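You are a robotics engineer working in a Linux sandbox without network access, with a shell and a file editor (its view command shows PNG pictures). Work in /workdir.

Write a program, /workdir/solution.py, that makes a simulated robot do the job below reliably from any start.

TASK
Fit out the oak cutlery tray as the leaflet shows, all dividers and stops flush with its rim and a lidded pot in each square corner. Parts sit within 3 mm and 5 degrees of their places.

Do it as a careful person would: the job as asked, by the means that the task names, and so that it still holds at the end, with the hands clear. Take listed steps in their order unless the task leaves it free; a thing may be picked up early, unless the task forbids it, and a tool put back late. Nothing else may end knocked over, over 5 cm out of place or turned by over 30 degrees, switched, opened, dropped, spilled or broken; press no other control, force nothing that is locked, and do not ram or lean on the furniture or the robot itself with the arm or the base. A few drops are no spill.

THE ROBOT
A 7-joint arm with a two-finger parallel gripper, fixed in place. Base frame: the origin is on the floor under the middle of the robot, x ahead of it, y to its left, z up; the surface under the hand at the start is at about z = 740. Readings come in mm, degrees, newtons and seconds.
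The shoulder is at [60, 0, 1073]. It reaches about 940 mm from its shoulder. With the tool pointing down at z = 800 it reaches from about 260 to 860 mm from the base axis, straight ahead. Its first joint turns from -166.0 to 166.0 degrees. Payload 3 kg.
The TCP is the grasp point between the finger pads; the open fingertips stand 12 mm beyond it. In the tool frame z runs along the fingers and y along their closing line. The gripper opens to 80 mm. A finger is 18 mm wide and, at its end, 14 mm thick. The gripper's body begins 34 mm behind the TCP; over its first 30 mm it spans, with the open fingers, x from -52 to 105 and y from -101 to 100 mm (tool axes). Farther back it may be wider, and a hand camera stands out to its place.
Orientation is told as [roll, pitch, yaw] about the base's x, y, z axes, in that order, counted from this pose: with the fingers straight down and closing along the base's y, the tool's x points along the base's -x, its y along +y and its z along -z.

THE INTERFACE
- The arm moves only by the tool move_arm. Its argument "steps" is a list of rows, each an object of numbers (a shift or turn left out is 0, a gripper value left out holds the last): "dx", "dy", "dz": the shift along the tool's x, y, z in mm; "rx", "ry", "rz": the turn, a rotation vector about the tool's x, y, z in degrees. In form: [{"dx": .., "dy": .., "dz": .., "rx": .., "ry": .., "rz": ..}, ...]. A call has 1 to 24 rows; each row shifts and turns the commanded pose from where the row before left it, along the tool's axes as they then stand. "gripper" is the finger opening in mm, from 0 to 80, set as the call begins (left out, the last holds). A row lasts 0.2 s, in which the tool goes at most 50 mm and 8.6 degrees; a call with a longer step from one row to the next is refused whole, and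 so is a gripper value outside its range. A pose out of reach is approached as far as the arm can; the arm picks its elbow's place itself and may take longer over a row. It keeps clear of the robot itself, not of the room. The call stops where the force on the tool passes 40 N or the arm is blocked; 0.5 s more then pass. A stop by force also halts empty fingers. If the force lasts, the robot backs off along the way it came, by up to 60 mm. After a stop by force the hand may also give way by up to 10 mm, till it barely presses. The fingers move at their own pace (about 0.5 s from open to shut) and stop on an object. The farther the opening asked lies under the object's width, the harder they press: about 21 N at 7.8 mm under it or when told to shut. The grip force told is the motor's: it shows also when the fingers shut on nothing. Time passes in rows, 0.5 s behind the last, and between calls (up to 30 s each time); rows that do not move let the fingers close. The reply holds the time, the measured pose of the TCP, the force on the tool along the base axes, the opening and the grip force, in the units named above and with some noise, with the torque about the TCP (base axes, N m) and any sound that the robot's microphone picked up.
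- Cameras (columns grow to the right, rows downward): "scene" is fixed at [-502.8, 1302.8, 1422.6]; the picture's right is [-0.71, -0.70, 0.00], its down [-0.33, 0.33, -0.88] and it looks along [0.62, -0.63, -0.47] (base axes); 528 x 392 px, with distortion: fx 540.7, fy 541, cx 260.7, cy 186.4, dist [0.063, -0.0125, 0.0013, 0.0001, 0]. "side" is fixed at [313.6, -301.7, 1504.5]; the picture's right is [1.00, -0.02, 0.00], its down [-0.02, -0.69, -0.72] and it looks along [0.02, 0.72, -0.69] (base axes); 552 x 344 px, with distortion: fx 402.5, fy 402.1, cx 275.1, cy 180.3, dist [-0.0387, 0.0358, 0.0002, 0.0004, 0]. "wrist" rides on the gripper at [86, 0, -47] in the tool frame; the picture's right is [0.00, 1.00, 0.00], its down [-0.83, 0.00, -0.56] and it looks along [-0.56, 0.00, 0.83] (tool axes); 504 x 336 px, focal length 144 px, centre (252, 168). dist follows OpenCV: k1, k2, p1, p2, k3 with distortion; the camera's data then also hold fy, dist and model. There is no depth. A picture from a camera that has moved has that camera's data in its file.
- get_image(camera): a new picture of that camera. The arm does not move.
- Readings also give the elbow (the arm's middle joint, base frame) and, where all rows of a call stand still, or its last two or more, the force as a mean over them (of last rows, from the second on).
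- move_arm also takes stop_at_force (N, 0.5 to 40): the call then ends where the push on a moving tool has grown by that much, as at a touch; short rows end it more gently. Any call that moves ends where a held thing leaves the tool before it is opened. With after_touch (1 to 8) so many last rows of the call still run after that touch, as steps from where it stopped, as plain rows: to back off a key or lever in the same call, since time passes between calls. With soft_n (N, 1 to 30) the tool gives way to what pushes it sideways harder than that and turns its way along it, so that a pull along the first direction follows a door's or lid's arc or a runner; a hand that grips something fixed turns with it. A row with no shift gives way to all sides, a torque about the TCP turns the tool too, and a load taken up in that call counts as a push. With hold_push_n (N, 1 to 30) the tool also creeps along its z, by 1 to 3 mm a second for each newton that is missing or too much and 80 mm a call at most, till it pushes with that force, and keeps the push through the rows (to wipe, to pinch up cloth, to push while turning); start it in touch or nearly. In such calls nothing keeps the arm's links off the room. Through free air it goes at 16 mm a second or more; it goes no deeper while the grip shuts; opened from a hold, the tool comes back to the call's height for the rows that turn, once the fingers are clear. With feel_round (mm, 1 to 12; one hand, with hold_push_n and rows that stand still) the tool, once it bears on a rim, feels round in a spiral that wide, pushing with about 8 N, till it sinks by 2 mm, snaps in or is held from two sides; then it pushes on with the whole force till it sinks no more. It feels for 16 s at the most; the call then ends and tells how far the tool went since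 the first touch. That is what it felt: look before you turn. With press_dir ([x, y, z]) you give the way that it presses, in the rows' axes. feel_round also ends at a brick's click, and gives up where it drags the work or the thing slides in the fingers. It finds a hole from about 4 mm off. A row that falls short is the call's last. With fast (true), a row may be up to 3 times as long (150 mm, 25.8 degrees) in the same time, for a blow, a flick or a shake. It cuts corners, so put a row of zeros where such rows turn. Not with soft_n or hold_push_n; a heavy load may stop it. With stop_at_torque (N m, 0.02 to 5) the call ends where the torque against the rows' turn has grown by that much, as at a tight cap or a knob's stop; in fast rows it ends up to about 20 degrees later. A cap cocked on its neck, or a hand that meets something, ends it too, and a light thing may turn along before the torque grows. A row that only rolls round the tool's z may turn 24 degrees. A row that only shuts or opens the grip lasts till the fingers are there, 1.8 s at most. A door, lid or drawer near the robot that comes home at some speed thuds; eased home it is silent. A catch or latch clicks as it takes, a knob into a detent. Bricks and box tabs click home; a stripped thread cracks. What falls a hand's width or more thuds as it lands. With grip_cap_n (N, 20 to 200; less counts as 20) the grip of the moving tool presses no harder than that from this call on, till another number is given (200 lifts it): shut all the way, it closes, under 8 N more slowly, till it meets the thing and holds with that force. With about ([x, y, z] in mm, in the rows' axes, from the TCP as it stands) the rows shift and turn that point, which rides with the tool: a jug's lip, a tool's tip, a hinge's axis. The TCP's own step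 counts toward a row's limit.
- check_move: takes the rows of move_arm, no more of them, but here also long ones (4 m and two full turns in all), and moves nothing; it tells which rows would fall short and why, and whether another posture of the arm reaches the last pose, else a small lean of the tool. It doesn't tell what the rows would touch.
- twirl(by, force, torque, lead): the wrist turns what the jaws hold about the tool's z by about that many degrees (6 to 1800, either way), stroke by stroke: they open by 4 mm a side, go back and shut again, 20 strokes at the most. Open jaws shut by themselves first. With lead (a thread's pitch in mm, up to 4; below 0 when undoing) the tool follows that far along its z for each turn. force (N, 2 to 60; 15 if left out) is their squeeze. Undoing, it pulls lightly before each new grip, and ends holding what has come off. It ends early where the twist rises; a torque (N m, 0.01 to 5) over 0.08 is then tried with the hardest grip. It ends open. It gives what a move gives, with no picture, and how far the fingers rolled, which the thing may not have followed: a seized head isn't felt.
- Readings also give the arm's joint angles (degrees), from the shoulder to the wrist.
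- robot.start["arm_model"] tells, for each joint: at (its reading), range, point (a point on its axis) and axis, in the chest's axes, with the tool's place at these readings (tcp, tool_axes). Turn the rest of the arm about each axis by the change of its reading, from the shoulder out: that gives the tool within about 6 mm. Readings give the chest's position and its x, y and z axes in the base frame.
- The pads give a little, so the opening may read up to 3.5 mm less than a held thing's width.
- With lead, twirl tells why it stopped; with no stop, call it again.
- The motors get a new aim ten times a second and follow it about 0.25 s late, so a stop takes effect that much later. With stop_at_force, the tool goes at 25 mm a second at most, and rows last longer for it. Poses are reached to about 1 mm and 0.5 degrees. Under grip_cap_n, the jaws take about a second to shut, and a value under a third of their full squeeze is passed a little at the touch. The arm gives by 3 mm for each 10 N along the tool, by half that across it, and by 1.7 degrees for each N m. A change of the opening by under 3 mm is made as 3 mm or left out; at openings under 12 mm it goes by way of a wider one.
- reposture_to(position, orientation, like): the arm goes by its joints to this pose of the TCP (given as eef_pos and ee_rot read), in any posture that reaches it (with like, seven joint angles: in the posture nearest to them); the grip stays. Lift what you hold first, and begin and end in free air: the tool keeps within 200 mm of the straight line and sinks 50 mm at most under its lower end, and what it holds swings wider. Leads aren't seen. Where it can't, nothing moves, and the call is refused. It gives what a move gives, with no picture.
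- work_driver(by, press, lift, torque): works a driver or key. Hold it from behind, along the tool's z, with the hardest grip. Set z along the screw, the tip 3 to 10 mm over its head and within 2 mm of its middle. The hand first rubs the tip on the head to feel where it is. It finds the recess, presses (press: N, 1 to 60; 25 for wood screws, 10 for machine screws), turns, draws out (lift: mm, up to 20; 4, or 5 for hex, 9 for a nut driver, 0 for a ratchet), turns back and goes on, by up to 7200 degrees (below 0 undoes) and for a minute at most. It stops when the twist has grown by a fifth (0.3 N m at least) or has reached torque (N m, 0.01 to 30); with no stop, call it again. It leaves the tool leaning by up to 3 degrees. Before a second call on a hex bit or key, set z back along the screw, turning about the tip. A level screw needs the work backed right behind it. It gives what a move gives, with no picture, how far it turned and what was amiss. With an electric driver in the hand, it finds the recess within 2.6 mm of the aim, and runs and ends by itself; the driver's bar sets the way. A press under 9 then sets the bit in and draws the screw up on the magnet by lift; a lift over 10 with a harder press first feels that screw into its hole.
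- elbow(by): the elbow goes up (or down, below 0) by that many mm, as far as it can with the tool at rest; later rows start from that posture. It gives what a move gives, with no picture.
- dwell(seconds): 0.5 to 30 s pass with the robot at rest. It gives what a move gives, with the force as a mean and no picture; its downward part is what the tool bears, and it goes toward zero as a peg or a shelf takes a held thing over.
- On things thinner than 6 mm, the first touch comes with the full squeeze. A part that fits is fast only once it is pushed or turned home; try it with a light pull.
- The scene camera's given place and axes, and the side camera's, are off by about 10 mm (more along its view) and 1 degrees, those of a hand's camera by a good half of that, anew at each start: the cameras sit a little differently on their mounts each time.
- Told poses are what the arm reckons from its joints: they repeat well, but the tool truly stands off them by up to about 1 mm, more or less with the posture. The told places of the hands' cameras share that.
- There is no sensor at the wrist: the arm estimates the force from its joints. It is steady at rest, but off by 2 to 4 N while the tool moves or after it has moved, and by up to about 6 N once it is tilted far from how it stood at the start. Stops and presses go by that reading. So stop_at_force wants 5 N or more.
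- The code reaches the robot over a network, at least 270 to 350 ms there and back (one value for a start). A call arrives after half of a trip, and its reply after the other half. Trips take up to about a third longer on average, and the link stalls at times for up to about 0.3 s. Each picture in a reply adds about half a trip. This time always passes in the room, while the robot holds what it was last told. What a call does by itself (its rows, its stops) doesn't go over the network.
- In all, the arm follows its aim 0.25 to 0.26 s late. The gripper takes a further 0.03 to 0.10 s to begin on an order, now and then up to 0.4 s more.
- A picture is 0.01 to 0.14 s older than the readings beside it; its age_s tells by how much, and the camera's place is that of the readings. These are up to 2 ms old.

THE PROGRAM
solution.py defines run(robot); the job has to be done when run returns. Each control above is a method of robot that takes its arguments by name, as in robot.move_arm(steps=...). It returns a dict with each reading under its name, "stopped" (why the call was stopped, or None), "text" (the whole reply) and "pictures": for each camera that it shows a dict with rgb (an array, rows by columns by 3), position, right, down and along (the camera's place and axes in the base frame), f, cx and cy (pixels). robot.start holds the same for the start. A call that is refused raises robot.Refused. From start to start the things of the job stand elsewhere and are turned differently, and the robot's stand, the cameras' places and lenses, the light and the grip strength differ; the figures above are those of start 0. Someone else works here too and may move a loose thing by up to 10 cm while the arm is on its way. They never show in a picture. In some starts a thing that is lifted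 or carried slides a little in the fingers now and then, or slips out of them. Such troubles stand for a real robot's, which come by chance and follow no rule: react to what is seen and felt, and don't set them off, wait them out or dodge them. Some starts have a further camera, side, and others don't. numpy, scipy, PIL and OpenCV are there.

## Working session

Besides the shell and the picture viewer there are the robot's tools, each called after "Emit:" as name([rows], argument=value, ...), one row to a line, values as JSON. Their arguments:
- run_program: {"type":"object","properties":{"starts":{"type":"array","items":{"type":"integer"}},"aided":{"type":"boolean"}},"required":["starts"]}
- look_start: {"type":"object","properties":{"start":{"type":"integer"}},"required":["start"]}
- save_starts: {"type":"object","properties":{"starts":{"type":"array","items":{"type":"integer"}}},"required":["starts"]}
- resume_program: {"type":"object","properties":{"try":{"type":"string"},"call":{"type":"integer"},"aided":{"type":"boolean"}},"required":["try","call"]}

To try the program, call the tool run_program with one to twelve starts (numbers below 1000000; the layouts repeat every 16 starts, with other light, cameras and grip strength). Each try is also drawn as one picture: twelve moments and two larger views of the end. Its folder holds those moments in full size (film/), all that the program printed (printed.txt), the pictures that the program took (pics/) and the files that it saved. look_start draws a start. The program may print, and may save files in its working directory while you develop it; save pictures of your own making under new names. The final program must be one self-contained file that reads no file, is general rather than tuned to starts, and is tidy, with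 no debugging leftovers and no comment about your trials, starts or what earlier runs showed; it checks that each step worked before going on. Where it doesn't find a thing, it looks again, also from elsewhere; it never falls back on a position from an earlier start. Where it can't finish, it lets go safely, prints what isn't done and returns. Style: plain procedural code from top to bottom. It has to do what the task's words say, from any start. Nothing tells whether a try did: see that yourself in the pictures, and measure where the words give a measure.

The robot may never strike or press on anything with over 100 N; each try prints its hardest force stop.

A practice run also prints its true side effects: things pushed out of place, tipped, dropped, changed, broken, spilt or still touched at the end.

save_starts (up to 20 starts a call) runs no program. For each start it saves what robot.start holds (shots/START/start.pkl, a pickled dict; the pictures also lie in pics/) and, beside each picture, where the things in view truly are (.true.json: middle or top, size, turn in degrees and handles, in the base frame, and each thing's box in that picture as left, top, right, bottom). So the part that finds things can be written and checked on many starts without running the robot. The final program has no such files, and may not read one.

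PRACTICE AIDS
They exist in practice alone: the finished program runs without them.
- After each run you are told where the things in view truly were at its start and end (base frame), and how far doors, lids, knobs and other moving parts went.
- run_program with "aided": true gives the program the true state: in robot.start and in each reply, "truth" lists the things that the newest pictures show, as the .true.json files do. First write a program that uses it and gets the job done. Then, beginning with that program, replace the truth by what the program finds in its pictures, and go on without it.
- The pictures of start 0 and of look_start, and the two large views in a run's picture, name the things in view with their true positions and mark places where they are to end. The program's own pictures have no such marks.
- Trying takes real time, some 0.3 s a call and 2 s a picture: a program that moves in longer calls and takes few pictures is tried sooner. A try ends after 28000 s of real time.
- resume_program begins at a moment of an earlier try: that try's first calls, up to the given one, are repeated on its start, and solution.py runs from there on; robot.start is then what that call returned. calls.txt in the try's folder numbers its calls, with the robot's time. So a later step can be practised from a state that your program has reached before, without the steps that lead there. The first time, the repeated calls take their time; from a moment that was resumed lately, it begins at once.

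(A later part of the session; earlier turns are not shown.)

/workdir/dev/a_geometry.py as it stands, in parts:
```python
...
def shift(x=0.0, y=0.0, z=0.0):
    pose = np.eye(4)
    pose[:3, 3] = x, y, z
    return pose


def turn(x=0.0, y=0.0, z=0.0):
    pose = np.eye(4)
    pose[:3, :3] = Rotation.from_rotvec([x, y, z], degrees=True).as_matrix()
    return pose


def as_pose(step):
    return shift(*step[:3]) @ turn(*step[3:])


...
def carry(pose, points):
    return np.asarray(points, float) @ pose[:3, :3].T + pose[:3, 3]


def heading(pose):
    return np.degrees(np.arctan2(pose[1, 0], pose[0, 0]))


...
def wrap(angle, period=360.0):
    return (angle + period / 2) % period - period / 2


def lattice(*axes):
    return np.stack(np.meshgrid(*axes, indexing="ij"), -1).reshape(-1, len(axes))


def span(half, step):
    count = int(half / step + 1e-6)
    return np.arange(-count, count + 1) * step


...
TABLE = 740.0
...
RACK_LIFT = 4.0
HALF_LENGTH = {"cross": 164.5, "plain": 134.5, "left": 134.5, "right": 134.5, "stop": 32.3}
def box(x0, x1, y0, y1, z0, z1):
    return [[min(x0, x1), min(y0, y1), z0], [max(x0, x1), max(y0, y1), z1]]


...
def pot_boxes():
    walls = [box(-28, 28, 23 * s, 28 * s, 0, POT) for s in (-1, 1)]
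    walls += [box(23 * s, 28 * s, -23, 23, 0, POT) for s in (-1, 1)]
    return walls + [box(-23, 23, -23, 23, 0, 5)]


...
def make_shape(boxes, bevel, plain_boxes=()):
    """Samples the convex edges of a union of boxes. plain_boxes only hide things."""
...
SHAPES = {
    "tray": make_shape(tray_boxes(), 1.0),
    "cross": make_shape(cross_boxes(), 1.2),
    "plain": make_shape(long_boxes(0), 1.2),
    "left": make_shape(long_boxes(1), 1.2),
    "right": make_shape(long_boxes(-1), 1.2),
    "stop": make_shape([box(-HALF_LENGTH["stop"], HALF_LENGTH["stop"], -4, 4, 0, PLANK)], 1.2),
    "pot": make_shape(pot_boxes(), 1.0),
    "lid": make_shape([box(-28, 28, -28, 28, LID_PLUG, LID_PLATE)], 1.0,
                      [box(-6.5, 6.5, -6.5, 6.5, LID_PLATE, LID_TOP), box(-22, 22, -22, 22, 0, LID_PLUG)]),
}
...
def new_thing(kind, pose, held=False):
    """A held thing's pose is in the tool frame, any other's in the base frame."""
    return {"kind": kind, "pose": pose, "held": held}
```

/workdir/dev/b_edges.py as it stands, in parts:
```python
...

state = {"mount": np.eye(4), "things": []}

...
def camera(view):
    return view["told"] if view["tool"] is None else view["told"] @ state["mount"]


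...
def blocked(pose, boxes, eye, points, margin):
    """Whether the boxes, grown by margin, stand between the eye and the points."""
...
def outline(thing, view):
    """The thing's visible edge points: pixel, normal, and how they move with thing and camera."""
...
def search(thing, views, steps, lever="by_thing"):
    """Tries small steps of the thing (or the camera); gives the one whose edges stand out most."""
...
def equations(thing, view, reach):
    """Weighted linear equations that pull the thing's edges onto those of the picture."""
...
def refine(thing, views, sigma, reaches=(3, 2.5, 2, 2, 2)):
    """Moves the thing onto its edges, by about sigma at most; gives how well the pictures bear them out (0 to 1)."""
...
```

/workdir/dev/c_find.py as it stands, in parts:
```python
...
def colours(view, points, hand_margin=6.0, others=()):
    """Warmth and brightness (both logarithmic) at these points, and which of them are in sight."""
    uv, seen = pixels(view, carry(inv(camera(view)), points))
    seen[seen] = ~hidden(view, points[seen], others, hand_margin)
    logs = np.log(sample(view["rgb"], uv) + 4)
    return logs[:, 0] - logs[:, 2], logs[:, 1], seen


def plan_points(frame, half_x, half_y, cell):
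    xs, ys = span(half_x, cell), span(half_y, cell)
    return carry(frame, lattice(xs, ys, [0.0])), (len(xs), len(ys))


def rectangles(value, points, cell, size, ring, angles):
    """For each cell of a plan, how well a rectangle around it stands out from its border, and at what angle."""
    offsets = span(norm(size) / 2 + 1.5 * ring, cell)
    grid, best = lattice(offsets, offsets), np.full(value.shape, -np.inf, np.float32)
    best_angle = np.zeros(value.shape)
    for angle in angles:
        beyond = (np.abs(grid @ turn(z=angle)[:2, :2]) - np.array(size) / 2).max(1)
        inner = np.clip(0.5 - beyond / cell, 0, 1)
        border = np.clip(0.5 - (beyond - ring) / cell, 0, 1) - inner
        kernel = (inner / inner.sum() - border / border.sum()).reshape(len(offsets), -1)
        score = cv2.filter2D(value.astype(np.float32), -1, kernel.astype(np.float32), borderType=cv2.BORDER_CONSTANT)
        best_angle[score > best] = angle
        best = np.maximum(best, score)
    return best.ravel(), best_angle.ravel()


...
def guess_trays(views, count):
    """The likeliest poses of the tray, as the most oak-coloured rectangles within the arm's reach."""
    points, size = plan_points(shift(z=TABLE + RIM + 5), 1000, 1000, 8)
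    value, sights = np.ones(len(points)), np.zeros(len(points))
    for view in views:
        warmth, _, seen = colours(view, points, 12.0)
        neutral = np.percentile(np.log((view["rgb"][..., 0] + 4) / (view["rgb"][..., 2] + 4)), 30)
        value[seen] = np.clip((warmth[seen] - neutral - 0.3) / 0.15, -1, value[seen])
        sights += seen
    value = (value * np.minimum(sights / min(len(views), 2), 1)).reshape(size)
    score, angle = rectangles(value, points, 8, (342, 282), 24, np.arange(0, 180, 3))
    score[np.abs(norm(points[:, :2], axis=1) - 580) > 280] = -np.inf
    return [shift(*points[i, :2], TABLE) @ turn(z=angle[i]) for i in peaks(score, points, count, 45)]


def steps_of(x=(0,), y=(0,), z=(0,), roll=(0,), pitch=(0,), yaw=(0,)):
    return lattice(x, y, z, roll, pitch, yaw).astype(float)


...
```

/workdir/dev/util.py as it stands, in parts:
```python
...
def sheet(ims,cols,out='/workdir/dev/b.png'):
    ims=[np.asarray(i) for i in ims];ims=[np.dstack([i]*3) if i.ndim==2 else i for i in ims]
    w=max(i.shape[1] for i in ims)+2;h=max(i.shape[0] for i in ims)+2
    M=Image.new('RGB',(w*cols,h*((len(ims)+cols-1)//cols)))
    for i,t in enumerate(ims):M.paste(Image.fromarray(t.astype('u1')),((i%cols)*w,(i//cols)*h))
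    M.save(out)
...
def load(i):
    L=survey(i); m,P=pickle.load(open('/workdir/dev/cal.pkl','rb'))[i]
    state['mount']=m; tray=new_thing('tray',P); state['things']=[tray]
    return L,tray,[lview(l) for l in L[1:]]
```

View /workdir/dev/b.png

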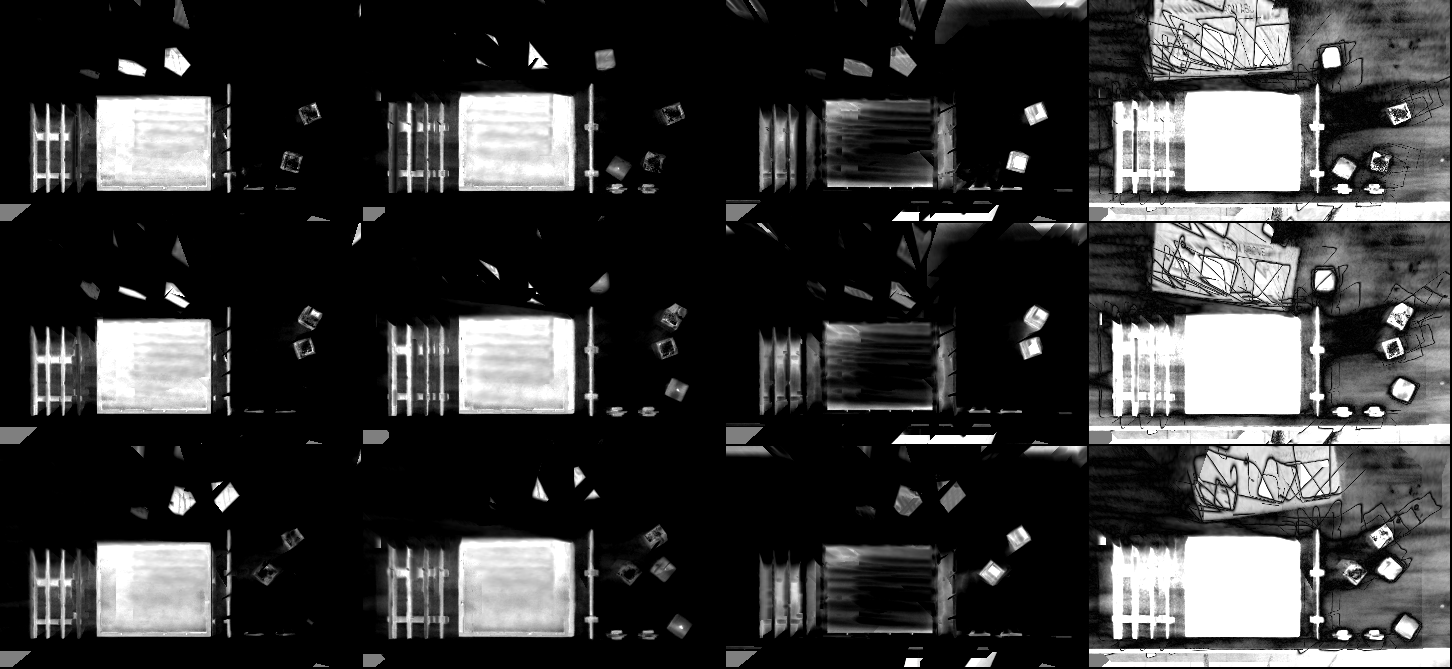

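```bash
cd /workdir/dev; python3 - <<'E'
s=open('a_geometry.py').read()
s=s.replace('''    "pot": make_shape(pot_boxes(), 1.0),
''','''    "pot": make_shape(pot_boxes(), 1.0),
    "leaflet": make_shape([box(-210, 210, -97 + 0.73 * z, 97, z, z + 38) for z in range(0, 265, 38)], 0.0),
''')
open('a_geometry.py','w').write(s)
s=open('c_find.py').read()
s=s.replace('''    return logs[:, 0] - logs[:, 2], logs[:, 1], seen
''','''    return logs[:, 0] - logs[:, 2] - state["table colour"][0], logs[:, 1] - state["table colour"][1], seen
''')
s=s.replace("def rectangles(value, points, cell","def rectangles(value, cell").replace("rectangles(value, points, 8","rectangles(value, 8")
s+='''

def orient_tray(tray, views):
    """Turns the tray's frame so that the housings in its short walls are where the pictures show them."""
    def housings(pose):
        thing, found = new_thing("tray", pose), []
        for view in views:
            x, y, z = np.abs(outline(thing, view)["point"].T)
            found += list(equations(thing, view, 2)[3][(x > 150) & (x < 166) & (y < 100) & (z > 8) & (z < 48)])
        return np.mean(found)

    state["things"] = []
    tray["pose"] = max((tray["pose"], tray["pose"] @ turn(z=180)), key=housings)
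    state["things"] = [tray]


def learn_table_colour(tray, views):
    points = plan_points(tray["pose"], 260, 230, 6)[0]
    points = points[~covers(tray, points, 10)]
    warmth, light, seen = map(np.concatenate, zip(*[colours(view, points, others=[tray]) for view in views]))
    counts, edges = np.histogram(warmth[seen], np.arange(-1, 1, 0.02))
    usual = edges[np.convolve(counts, np.ones(5), "same").argmax()] + 0.01
    state["table colour"] += usual, np.median(light[seen & (np.abs(warmth - usual) < 0.05)])


def extent(kind):
    boxes = SHAPES[kind]["boxes"]
    return boxes[:, 1].max(0) - boxes[:, 0].min(0)


def covers(thing, points, margin):
    """Which points lie over or under the thing."""
    size = extent(thing["kind"])
    corners = carry(thing["pose"], lattice(*zip(size * [-0.5, -0.5, 0], size * [0.5, 0.5, 1])))
    flat = turn(z=-heading(thing["pose"]))
    corners, points = carry(flat, corners)[:, :2], carry(flat, points)[:, :2]
    return ((points > corners.min(0) - margin) & (points < corners.max(0) + margin)).all(1)


def pale_wood(warmth, light):
    return warmth / 0.35


def walnut(warmth, light):
    return np.minimum(-light / 0.9, 2 + warmth / 0.2)


def not_table(warmth, light):
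    return np.maximum(-warmth / 0.1, warmth / 0.3)


# For each kind: its colour, the height of the slice that is searched, cell size, and the angles to try.
LOOKS = {
    "leaflet": (not_table, 3, 8, np.arange(-45, 46, 3)),
    "cross": (pale_wood, 30, 3, np.arange(0, 180, 1.5)),
    "plain": (pale_wood, 30, 3, np.arange(0, 180, 1.5)),
    "stop": (walnut, 32, 3, np.arange(0, 180, 5)),
    "pot": (walnut, 30, 3, np.arange(0, 90, 6)),
    "lid": (pale_wood, 8, 3, np.arange(0, 90, 6)),
}


def steep(view, points, angle):
    """Whether the camera looks down on the points within that angle of the vertical."""
    ray = camera(view)[:3, 3] - points
    return ray[..., 2] > norm(ray, axis=-1) * np.cos(np.radians(angle))


def near_views(thing, views, count=4):
    """The views that show the thing best."""
    sizes = [len(outline(thing, view)["uv"]) * steep(view, thing["pose"][:3, 3], 65) for view in views]
    return [views[i] for i in np.argsort(sizes)[::-1][:count] if sizes[i] > 8]


def fit_resting(thing, views, wide):
    """Fits a thing that stands level, from a guess that is up to about `wide` off."""
    views, half = near_views(thing, views), extent(thing["kind"])[0] / 2
    if not views:
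        return 0.0
    yaw = np.degrees(wide / half) * 0.8
    xy = span(wide, wide / 6)
    thing["pose"] = thing["pose"] @ as_pose(search(thing, views, steps_of(xy, xy, yaw=span(yaw, yaw / 6))))
    if half > 100:
        thing["pose"] = thing["pose"] @ as_pose(search(thing, views, steps_of(span(3 * wide, 0.7))))
    return refine(thing, views, (3, 3, 0.3, 0.1, 0.1, 3), (2.5, 2, 2, 2))


def candidates(kind, views, frame, half_x, half_y, count):
    """Things of a kind in a stretch of the table, the likeliest first, each with a score."""
    cue, height, cell, angles = LOOKS[kind]
    points, size = plan_points(frame @ shift(z=height), half_x, half_y, cell)
    values = [np.full(len(points), np.inf)]
    for view in views:
        warmth, light, seen = colours(view, points)
        seen &= steep(view, points, 72 if kind == "leaflet" else 58)
        values.append(np.where(seen, np.clip(cue(warmth, light), 0, 1), np.inf))
    lowest, second = np.sort(values, 0)[:2]
    value = np.where(second < np.inf, 0.7 * lowest + 0.3 * second, np.where(lowest < np.inf, 0.6 * lowest, 0))
    for thing in state["things"]:
        value[covers(thing, points, 4)] = 0
    score, angle = rectangles(value.reshape(size), cell, extent(kind)[:2], 4 * cell, angles)
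    found = []
    for _ in range(count):
        best = score.argmax()
        lift = RACK_LIFT if kind in HALF_LENGTH else 0
        thing = new_thing(kind, shift(*points[best, :2], TABLE + lift) @ turn(z=heading(frame) + angle[best]))
        thing["score"] = score[best]
        score[covers(thing, points, 25)] = -np.inf
        if kind != "leaflet":
            thing["support"] = fit_resting(thing, views, 5)
            thing["score"] *= thing["support"]
        found.append(thing)
    return sorted(found, key=lambda thing: -thing["score"])
'''
open('c_find.py','w').write(s)
s=open('b_edges.py').read()
s=s.replace('state = {"mount": np.eye(4), "things": []}','state = {"mount": np.eye(4), "table colour": np.zeros(2), "things": []}')
open('b_edges.py','w').write(s)
E
cat >> util.py <<'E'
KN={'cross':'cross','plain':'divider','stop':'stop','pot':'walnut pot','lid':'lid','leaflet':'leaflet'}
def truths(L):
    out={}
    for l in L:
        for t in (l.get('truth') or l['r'].get('truth') or []): out[(t['name'],tuple(t['centre']))]=t
    return list(out.values())
def err(t,TR):
    c=[x for x in TR if KN.get(t['kind'],'divider') in x['name']]
    if not c: return np.array([-1,-1.])
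    x=min(c,key=lambda x:norm(np.array(x['centre'][:2])-t['pose'][:2,3]))
    return np.array([norm(np.array(x['centre'][:2])-t['pose'][:2,3]),wrap(heading(t['pose'])-x['yaw'],90)])
E
cat > t.py <<'E'
from util import *
import time
from multiprocessing import Pool
def one(i):
    L,tray,views=load(i); TR=truths(L); t0=time.time(); state['table colour']=np.zeros(2)
    learn_table_colour(tray,views); s=f'{i} '
    for kind,n in (('leaflet',1),('cross',1),('plain',4),('pot',2),('stop',2),('lid',2)):
        c=candidates(kind,views,tray['pose']@shift(0,100),620,340,n+2 if kind!='leaflet' else 1)
        state['things']+=c[:n]
        e=np.array([err(t,TR) for t in c[:n]])
        s+=f"| {kind} {abs(e).max(0).round(1)} {c[n-1]['score']:.2f}/{c[min(n,len(c)-1)]['score']:.2f} "
    return s+f'{time.time()-t0:.0f}s'
cv2.setNumThreads(1)
for s in Pool(4).map(one,range(16)): print(s)
E
nproc; python3 t.py
```

```text
2
0 | leaflet [3.7 2.1] 0.52/0.52 | cross [0.8 0.1] 0.32/0.24 | plain [256.4   2.7] 0.18/0.18 | pot [0.5 0.7] 0.33/0.07 | stop [611.9  20.6] 0.11/0.11 | lid [0.7 1. ] 0.19/0.11 28s
1 | leaflet [12.6  9. ] 0.50/0.50 | cross [0.4 0.2] 0.24/0.08 | plain [246.5   0.6] 0.05/0.05 | pot [0.3 0.7] 0.23/0.07 | stop [1.1 0.8] 0.23/0.13 | lid [1.  0.5] 0.21/0.09 28s
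2 | leaflet [3.9 2. ] 0.58/0.58 | cross [262.    0.1] 0.41/0.27 | plain [263.6   0.5] 0.19/0.04 | pot [1.  0.4] 0.25/0.09 | stop [1.3 0.6] 0.27/0.15 | lid [1.2 0.4] 0.23/0.06 28s
3 | leaflet [22.8  9. ] 0.49/0.49 | cross [0.5 0.1] 0.37/0.18 | plain [258.9   0.2] 0.11/0.11 | pot [0.7 0.4] 0.41/0.10 | stop [440.9   7.7] 0.20/0.17 | lid [470.   18.8] 0.23/0.22 28s
4 | leaflet [9.  2.9] 0.59/0.59 | cross [0.8 0.1] 0.36/0.12 | plain [227.6   2.9] 0.09/0.07 | pot [12.5  5.3] 0.13/0.12 | stop [583.9   8.4] 0.13/0.13 | lid [0.7 1.5] 0.23/0.14 28s
5 | leaflet [3.5 1. ] 0.64/0.64 | cross [257.9   0. ] 0.43/0.29 | plain [254.    0.1] 0.19/0.08 | pot [0.3 1.8] 0.27/0.13 | stop [0.8 0.5] 0.29/0.16 | lid [0.8 2.1] 0.19/0.07 28s
6 | leaflet [7.3 2. ] 0.64/0.64 | cross [259.3   0. ] 0.50/0.33 | plain [250.8   0. ] 0.23/0.16 | pot [1.  0.5] 0.30/0.11 | stop [583.8   0.3] 0.14/0.13 | lid [333.8   2.9] 0.08/0.06 27s
7 | leaflet [4.3 0. ] 0.61/0.61 | cross [262.2   0.2] 0.33/0.26 | plain [256.2   0.1] 0.18/0.12 | pot [2.5 1.1] 0.25/0.08 | stop [0.5 0.3] 0.30/0.14 | lid [688.   22.2] 0.10/0.06 27s
8 | leaflet [4.9 0. ] 0.48/0.48 | cross [253.   0.] 0.52/0.29 | plain [252.9   0.8] 0.11/0.06 | pot [3.2 1.1] 0.24/0.06 | stop [582.8   0.2] 0.22/0.18 | lid [587.3   5.5] 0.18/0.08 28s
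9 | leaflet [20.5 14. ] 0.54/0.54 | cross [0.3 0. ] 0.31/0.13 | plain [243.2   1.5] 0.13/0.12 | pot [2.5 4.6] 0.18/0.11 | stop [567.7  10.2] 0.15/0.14 | lid [1.1 1.3] 0.23/0.21 27s
10 | leaflet [6.  0.1] 0.62/0.62 | cross [252.   0.] 0.47/0.34 | plain [241.8   0.2] 0.25/0.22 | pot [0.7 0.3] 0.38/0.09 | stop [421.    6.8] 0.14/0.12 | lid [0.6 0.7] 0.20/0.07 28s
11 | leaflet [ 7.9 16. ] 0.52/0.52 | cross [0.6 0. ] 0.28/0.21 | plain [261.9   1.6] 0.12/0.08 | pot [0.7 0.1] 0.28/0.10 | stop [565.9   0.5] 0.14/0.14 | lid [476.4   4.9] 0.30/0.24 28s
12 | leaflet [47.5  4. ] 0.34/0.34 | cross [0.9 0.1] 0.33/0.25 | plain [245.9   0.2] 0.21/0.09 | pot [0.8 0.6] 0.31/0.12 | stop [0.6 0.3] 0.30/0.16 | lid [1.2 0.7] 0.22/0.16 29s
13 | leaflet [43.3  7. ] 0.53/0.53 | cross [0.  0.1] 0.27/0.12 | plain [0.5 0.1] 0.18/0.13 | pot [0.7 0.5] 0.39/0.11 | stop [1.  0.2] 0.31/0.21 | lid [401.7   3.4] 0.33/0.21 28s
14 | leaflet [3.6 5. ] 0.56/0.56 | cross [257.6   0.1] 0.42/0.26 | plain [263.8   0.1] 0.18/0.10 | pot [1.4 0.4] 0.27/0.10 | stop [0.4 0.4] 0.28/0.10 | lid [0.6 0.5] 0.22/0.07 28s
15 | leaflet [49.1  9.1] 0.44/0.44 | cross [1.7 0. ] 0.24/0.10 | plain [255.4   0.8] 0.13/0.06 | pot [2.7 0.7] 0.21/0.10 | stop [2.  0.4] 0.26/0.23 | lid [400.1   8.7] 0.23/0.22 28s
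```

```bash
cd /workdir/dev; sed -i 's/^    score, angle = rectangles(value.reshape(size), cell, extent/    state["dbg"] = value.reshape(size)\n&/' c_find.py; cat > t.py <<'E'
from util import *
ims=[]
for i in (6,11):
    L,tray,views=load(i); TR=truths(L); state['table colour']=np.zeros(2)
    learn_table_colour(tray,views); print(state['table colour'])
    F=tray['pose']@shift(0,100)
    for kind,n in (('leaflet',1),('cross',1),('stop',2),('lid',2)):
        c=candidates(kind,views,F,620,340,n+2 if kind!='leaflet' else 1)
        if kind=='leaflet': state['things']+=c[:n]
        im=cv2.resize(np.dstack([state['dbg'].T[::-1]*255]*3).astype('u1'),(744,408))
        for t in c:
            e=inv(F)@t['pose']; s=extent(kind)/2
            p=carry(e,[[s[0],s[1],0],[-s[0],s[1],0],[-s[0],-s[1],0],[s[0],-s[1],0]])
            cv2.polylines(im,[np.int32(np.c_[p[:,0]+620,340-p[:,1]]*.6)],True,(255,0,0))
            cv2.putText(im,f"{t['score']:.2f}",tuple(np.int32([(e[0,3]+620)*.6,(340-e[1,3])*.6])),0,.4,(0,255,0))
        ims.append(im)
sheet([ims[k] for k in (0,4,1,5,2,6,3,7)],2)
E
python3 t.py
```

```text
[0.27 5.28]
[0.25 5.06]
```

View /workdir/dev/b.png

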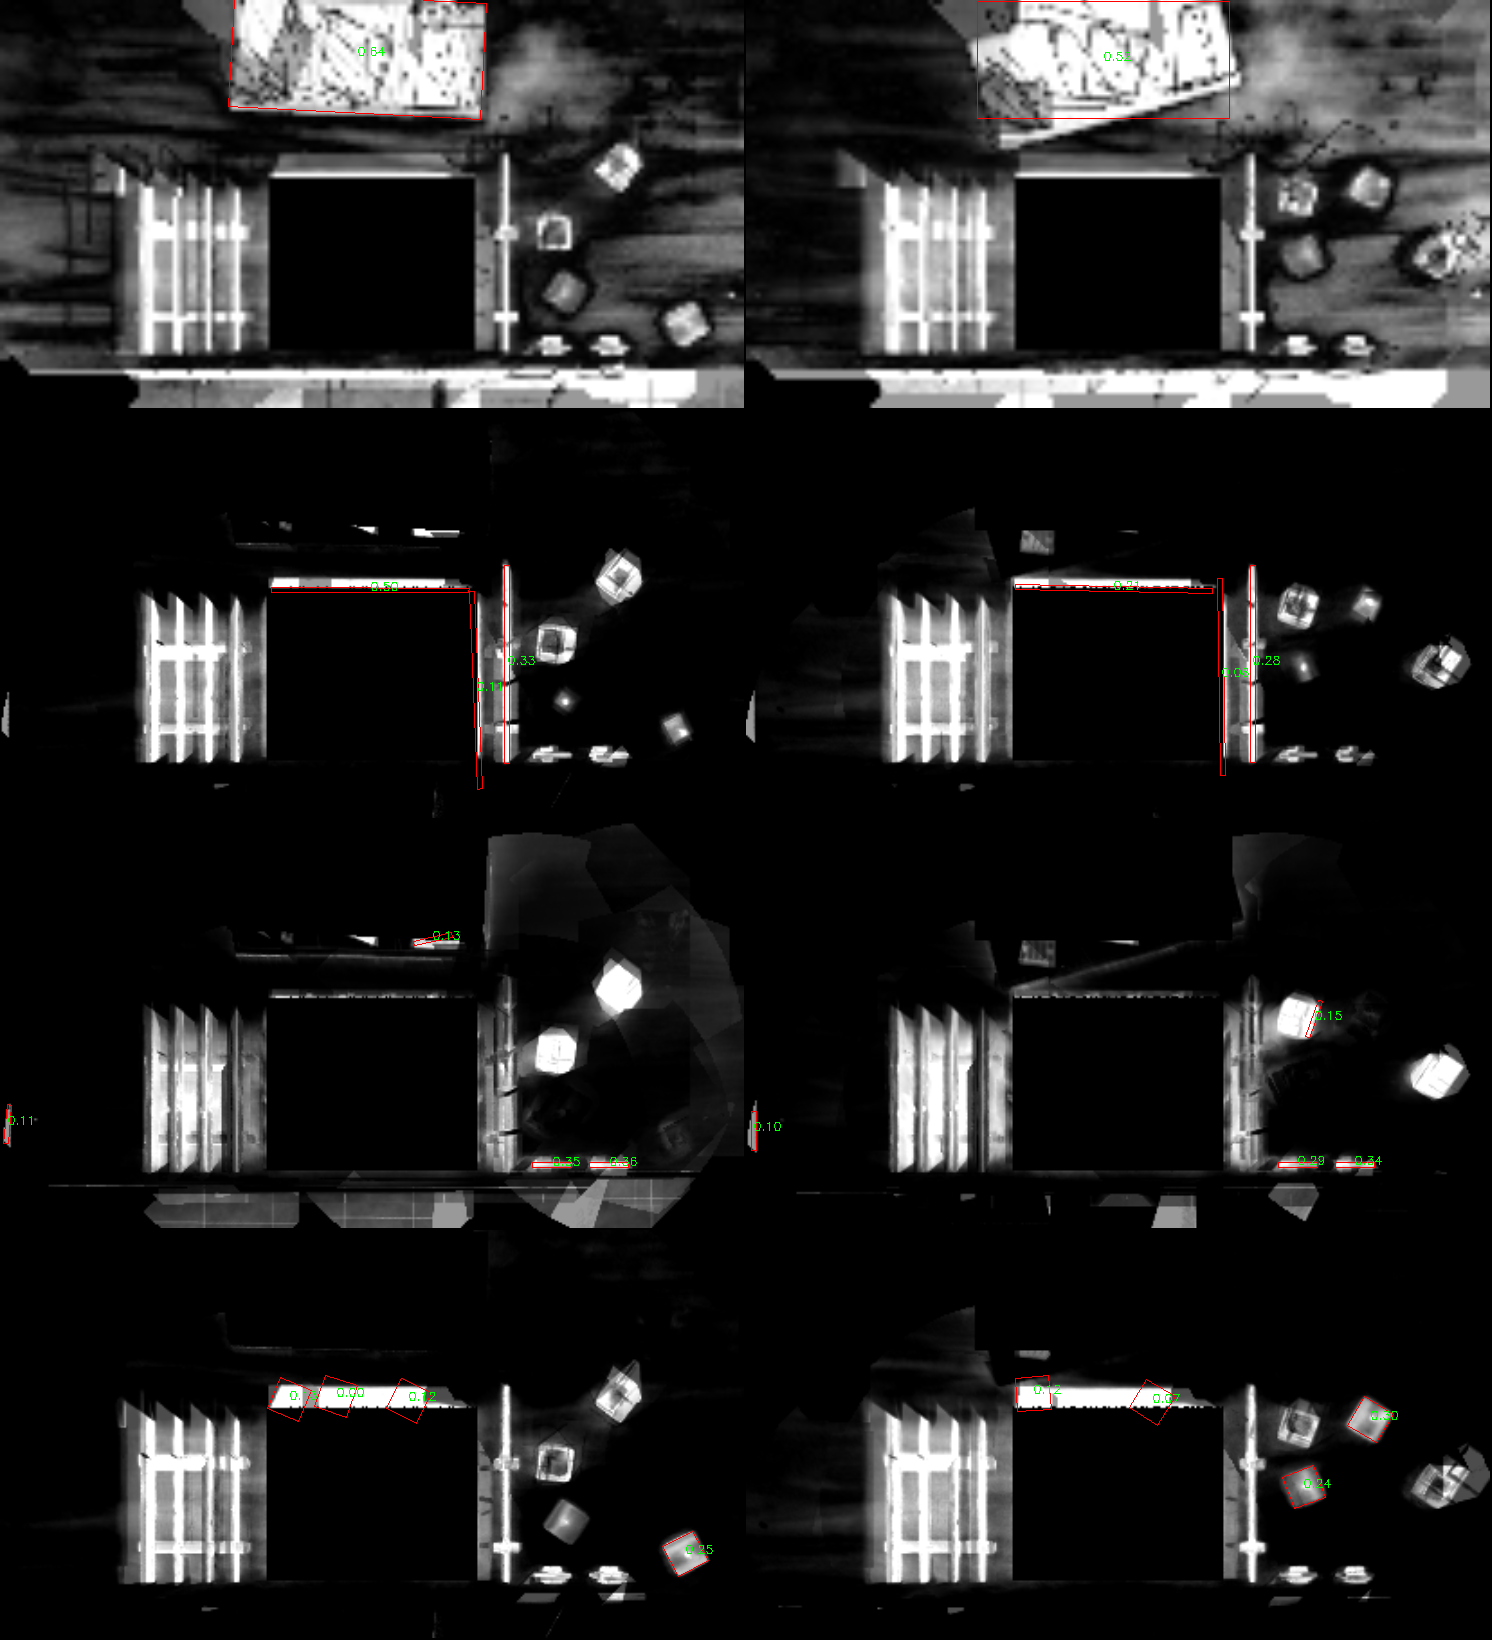

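```bash
cd /workdir/dev; python3 - <<'E'
s=open('a_geometry.py').read()
s=s.replace('''    "leaflet": make_shape([box(-210, 210, -97 + 0.73 * z, 97, z, z + 38) for z in range(0, 265, 38)], 0.0),
''','')
open('a_geometry.py','w').write(s)
s=open('c_find.py').read()
a=s.index("def pale_wood")
s=s[:a]+'''def oak(warmth, light):
    return warmth / 0.6


def maple(warmth, light):
    return np.minimum(warmth / 0.3, 2 + light / 0.5)


def brass(warmth, light):
    return (warmth - 0.3) / 0.3


def walnut(warmth, light):
    return np.minimum(-light / 1.2, 2 + warmth / 0.2)


def not_table(warmth, light):
    return np.maximum(-warmth / 0.1, warmth / 0.3)


# For each kind: its colour, the height of the slice that is searched, and the angles to try.
LOOKS = {
    "cross": (oak, 36, np.arange(0, 180, 1.5)),
    "plain": (oak, 36, np.arange(0, 180, 1.5)),
    "stop": (walnut, 32, np.arange(0, 180, 5)),
    "pot": (walnut, 30, np.arange(0, 90, 6)),
    "lid": (maple, 8, np.arange(0, 90, 6)),
}


def steep(view, points, angle):
    """Whether the camera looks down on the points within that angle of the vertical."""
    ray = camera(view)[:3, 3] - points
    return ray[..., 2] > norm(ray, axis=-1) * np.cos(np.radians(angle))


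def occupancy(points, views, cue):
    """How far the points show a colour from everywhere (0 to 1). Sights that meet known things don't count."""
    values = [np.full(len(points), np.inf)]
    for view in views:
        eye, near = camera(view)[:3, 3], np.flatnonzero(steep(view, points, 58))
        warmth, light, seen = colours(view, points[near])
        on_table = eye + (points[near] - eye) * (eye[2] - TABLE) / (eye[2] - points[near, 2:])
        for thing in state["things"]:
            seen &= ~blocked(thing["pose"], bounds(thing["kind"])[None], eye, on_table, 2.0)
        values.append(values[0].copy())
        values[-1][near[seen]] = np.clip(cue(warmth, light), 0, 1)[seen]
    lowest, second = np.sort(values, 0)[:2]
    return np.where(second < np.inf, 0.7 * lowest + 0.3 * second, np.where(lowest < np.inf, 0.6 * lowest, 0))


def near_views(thing, views, count=4):
    """The views that show the thing best."""
    views = [view for view in views if steep(view, thing["pose"][:3, 3], 65)]
    sizes = [len(outline(thing, view)["uv"]) for view in views]
    return [views[i] for i in np.argsort(sizes)[::-1][:count] if sizes[i] > 8]


def fit_resting(thing, views, wide):
    """Fits a thing that stands level, from a guess that is up to about `wide` off."""
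    views, half = near_views(thing, views), extent(thing["kind"])[0] / 2
    if not views:
        return 0.0
    xy, yaw = span(wide, wide / 6), np.degrees(wide / half) * span(0.8, 0.8 / 6)
    thing["pose"] = thing["pose"] @ as_pose(search(thing, views, steps_of(xy, xy, yaw=yaw)))
    if half > 100:
        thing["pose"] = thing["pose"] @ as_pose(search(thing, views, steps_of(span(4 * wide, 0.7))))
    return refine(thing, views, (3, 3, 0.3, 0.1, 0.1, 3), (2.5, 2, 2, 2))


def candidates(kind, views, frame, half_x, half_y, count):
    """Things of a kind in a stretch of the table, the likeliest first, each with a score."""
    cue, height, angles = LOOKS[kind]
    points, size = plan_points(frame @ shift(z=height), half_x, half_y, 3)
    score, angle = rectangles(occupancy(points, views, cue).reshape(size), 3, extent(kind)[:2], 12, angles)
    found = []
    for _ in range(count):
        best = score.argmax()
        lift = RACK_LIFT if kind in HALF_LENGTH else 0
        thing = new_thing(kind, shift(*points[best, :2], TABLE + lift) @ turn(z=heading(frame) + angle[best]))
        thing["score"] = score[best]
        score[covers(thing, points, 25)] = -np.inf
        thing["support"] = fit_resting(thing, views, 5)
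        thing["score"] *= thing["support"]
        if kind == "lid":
            thing["score"] *= occupancy(carry(thing["pose"], lattice([-2, 2], [-2, 2], [22])), views, brass).mean()
        found.append(thing)
    return sorted(found, key=lambda thing: -thing["score"])
'''
s=s.replace('''def extent(kind):
    boxes = SHAPES[kind]["boxes"]
    return boxes[:, 1].max(0) - boxes[:, 0].min(0)
''','''def bounds(kind):
    boxes = SHAPES[kind]["boxes"]
    return np.array([boxes[:, 0].min(0), boxes[:, 1].max(0)])


def extent(kind):
    return bounds(kind)[1] - bounds(kind)[0]
''').replace('''    size = extent(thing["kind"])
    corners = carry(thing["pose"], lattice(*zip(size * [-0.5, -0.5, 0], size * [0.5, 0.5, 1])))
''','''    corners = carry(thing["pose"], lattice(*bounds(thing["kind"]).T))
''')
open('c_find.py','w').write(s)
E
cat > t.py <<'E'
from util import *
import time
from multiprocessing import Pool
def one(i):
    L,tray,views=load(i); TR=truths(L); t0=time.time(); state['table colour']=np.zeros(2)
    learn_table_colour(tray,views); s=f'{i} '
    for kind,n in (('cross',1),('plain',4),('pot',2),('stop',2),('lid',2)):
        c=candidates(kind,views,tray['pose']@shift(0,70),620,280,n+2)
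        state['things']+=c[:n]
        e=np.array([err(t,TR) for t in c[:n]])
        s+=f"| {kind} {abs(e).max(0).round(1)} {c[n-1]['score']:.2f}/{c[min(n,len(c)-1)]['score']:.2f} "
    pickle.dump((state['things'],state['table colour']),open(f'/tmp/things{i}.pkl','wb'))
    return s+f'{time.time()-t0:.0f}s'
cv2.setNumThreads(1)
for s in Pool(2).map(one,range(16)): print(s)
E
export OMP_NUM_THREADS=1 OPENBLAS_NUM_THREADS=1; python3 t.py
```

```text
0 | cross [0.8 0. ] 0.22/0.14 | plain [1.2 0.2] 0.11/0.05 | pot [0.5 0.7] 0.31/0.08 | stop [917.9   8.2] 0.11/0.10 | lid [0.7 1.2] 0.21/0.06 6s
1 | cross [0.4 0.2] 0.17/0.11 | plain [0.9 0.3] 0.07/0.04 | pot [0.3 0.7] 0.21/0.05 | stop [1.1 0.8] 0.19/0.11 | lid [1.  0.5] 0.23/0.04 6s
2 | cross [0.6 0.2] 0.20/0.12 | plain [0.6 0.2] 0.10/0.04 | pot [1.  0.4] 0.25/0.06 | stop [1.1 0.6] 0.22/0.09 | lid [1.2 0.4] 0.21/0.06 6s
3 | cross [0.5 0.1] 0.27/0.15 | plain [0.8 0.2] 0.14/0.05 | pot [0.7 0.4] 0.40/0.09 | stop [0.7 0.2] 0.29/0.12 | lid [0.8 0.5] 0.20/0.13 6s
4 | cross [0.8 0.1] 0.26/0.15 | plain [1.5 0.3] 0.10/0.05 | pot [12.5  5.3] 0.13/0.08 | stop [921.7   8.5] 0.12/0.10 | lid [0.7 1.5] 0.19/0.08 6s
5 | cross [1.2 0.1] 0.22/0.13 | plain [1.  0.2] 0.10/0.05 | pot [0.4 1.6] 0.29/0.06 | stop [0.8 0.5] 0.23/0.11 | lid [0.7 2.1] 0.20/0.05 5s
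6 | cross [0.3 0. ] 0.26/0.17 | plain [1.1 0.1] 0.18/0.06 | pot [1.  0.5] 0.31/0.07 | stop [0.3 0.3] 0.30/0.11 | lid [1.  0.8] 0.12/0.07 6s
7 | cross [0.3 0. ] 0.22/0.13 | plain [1.2 0.1] 0.09/0.04 | pot [26.4 42.1] 0.10/0.08 | stop [563.9   8.2] 0.13/0.11 | lid [0.6 0.7] 0.17/0.05 5s
8 | cross [5.6 0.1] 0.20/0.08 | plain [273.3   0.7] 0.03/0.03 | pot [5.3 1.1] 0.22/0.08 | stop [922.4   1.4] 0.10/0.07 | lid [445.4  14.6] 0.04/0.04 5s
9 | cross [0.3 0. ] 0.24/0.16 | plain [0.9 0.1] 0.12/0.06 | pot [0.6 0.4] 0.24/0.09 | stop [910.6   1.3] 0.13/0.11 | lid [1.  0.9] 0.23/0.08 5s
10 | cross [0.  0.2] 0.24/0.16 | plain [0.8 0.1] 0.10/0.06 | pot [0.7 0.3] 0.36/0.09 | stop [503.4  11.8] 0.17/0.12 | lid [0.6 0.3] 0.20/0.06 6s
11 | cross [0.6 0. ] 0.22/0.13 | plain [148.4   0.3] 0.04/0.03 | pot [0.7 0.1] 0.27/0.08 | stop [908.3   1.5] 0.10/0.09 | lid [1.7 0.6] 0.24/0.06 5s
12 | cross [0.9 0.1] 0.24/0.15 | plain [1.  0.2] 0.11/0.06 | pot [0.8 0.6] 0.32/0.08 | stop [918.    1.4] 0.14/0.11 | lid [1.2 0.7] 0.24/0.04 5s
13 | cross [0.  0.1] 0.22/0.14 | plain [0.5 0.1] 0.10/0.05 | pot [0.7 0.5] 0.38/0.07 | stop [1.  0.2] 0.25/0.10 | lid [0.8 1.7] 0.24/0.04 5s
14 | cross [0.2 0.1] 0.19/0.12 | plain [0.7 0.2] 0.10/0.04 | pot [3.9 0.5] 0.24/0.06 | stop [0.4 0.4] 0.22/0.10 | lid [0.5 0.6] 0.21/0.05 5s
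15 | cross [1.7 0. ] 0.21/0.11 | plain [1.3 0.2] 0.07/0.03 | pot [1.6 0.5] 0.24/0.08 | stop [2.  0.4] 0.21/0.10 | lid [3.1 0.4] 0.17/0.06 5s
```

```bash
cd /workdir/dev; cat > t.py <<'E'
from util import *
L=pickle.load(open('../runs/006_start10/log.pkl','rb'))
print([(i,l['tag']) for i,l in enumerate(L)])
sheet([cv2.resize(L[i]['pic']['rgb'][:300,130:374],None,fx=2,fy=2,interpolation=cv2.INTER_CUBIC) for i in (3,9,15,21,27,33)],3)
E
python3 t.py
```

```text
[(0, 'cross pre'), (1, 'cross gripped'), (2, 'cross lifted'), (3, 'cross above'), (4, 'cross in'), (5, 'cross after'), (6, 'plain pre'), (7, 'plain gripped'), (8, 'plain lifted'), (9, 'plain above'), (10, 'plain in'), (11, 'plain after'), (12, 'housed pre'), (13, 'housed gripped'), (14, 'housed lifted'), (15, 'housed above'), (16, 'housed in'), (17, 'housed after'), (18, 'stop pre'), (19, 'stop gripped'), (20, 'stop lifted'), (21, 'stop above'), (22, 'stop in'), (23, 'stop after'), (24, 'pot pre'), (25, 'pot gripped'), (26, 'pot lifted'), (27, 'pot above'), (28, 'pot in'), (29, 'pot after'), (30, 'lid pre'), (31, 'lid gripped'), (32, 'lid lifted'), (33, 'lid above'), (34, 'lid in'), (35, 'lid after')]
```

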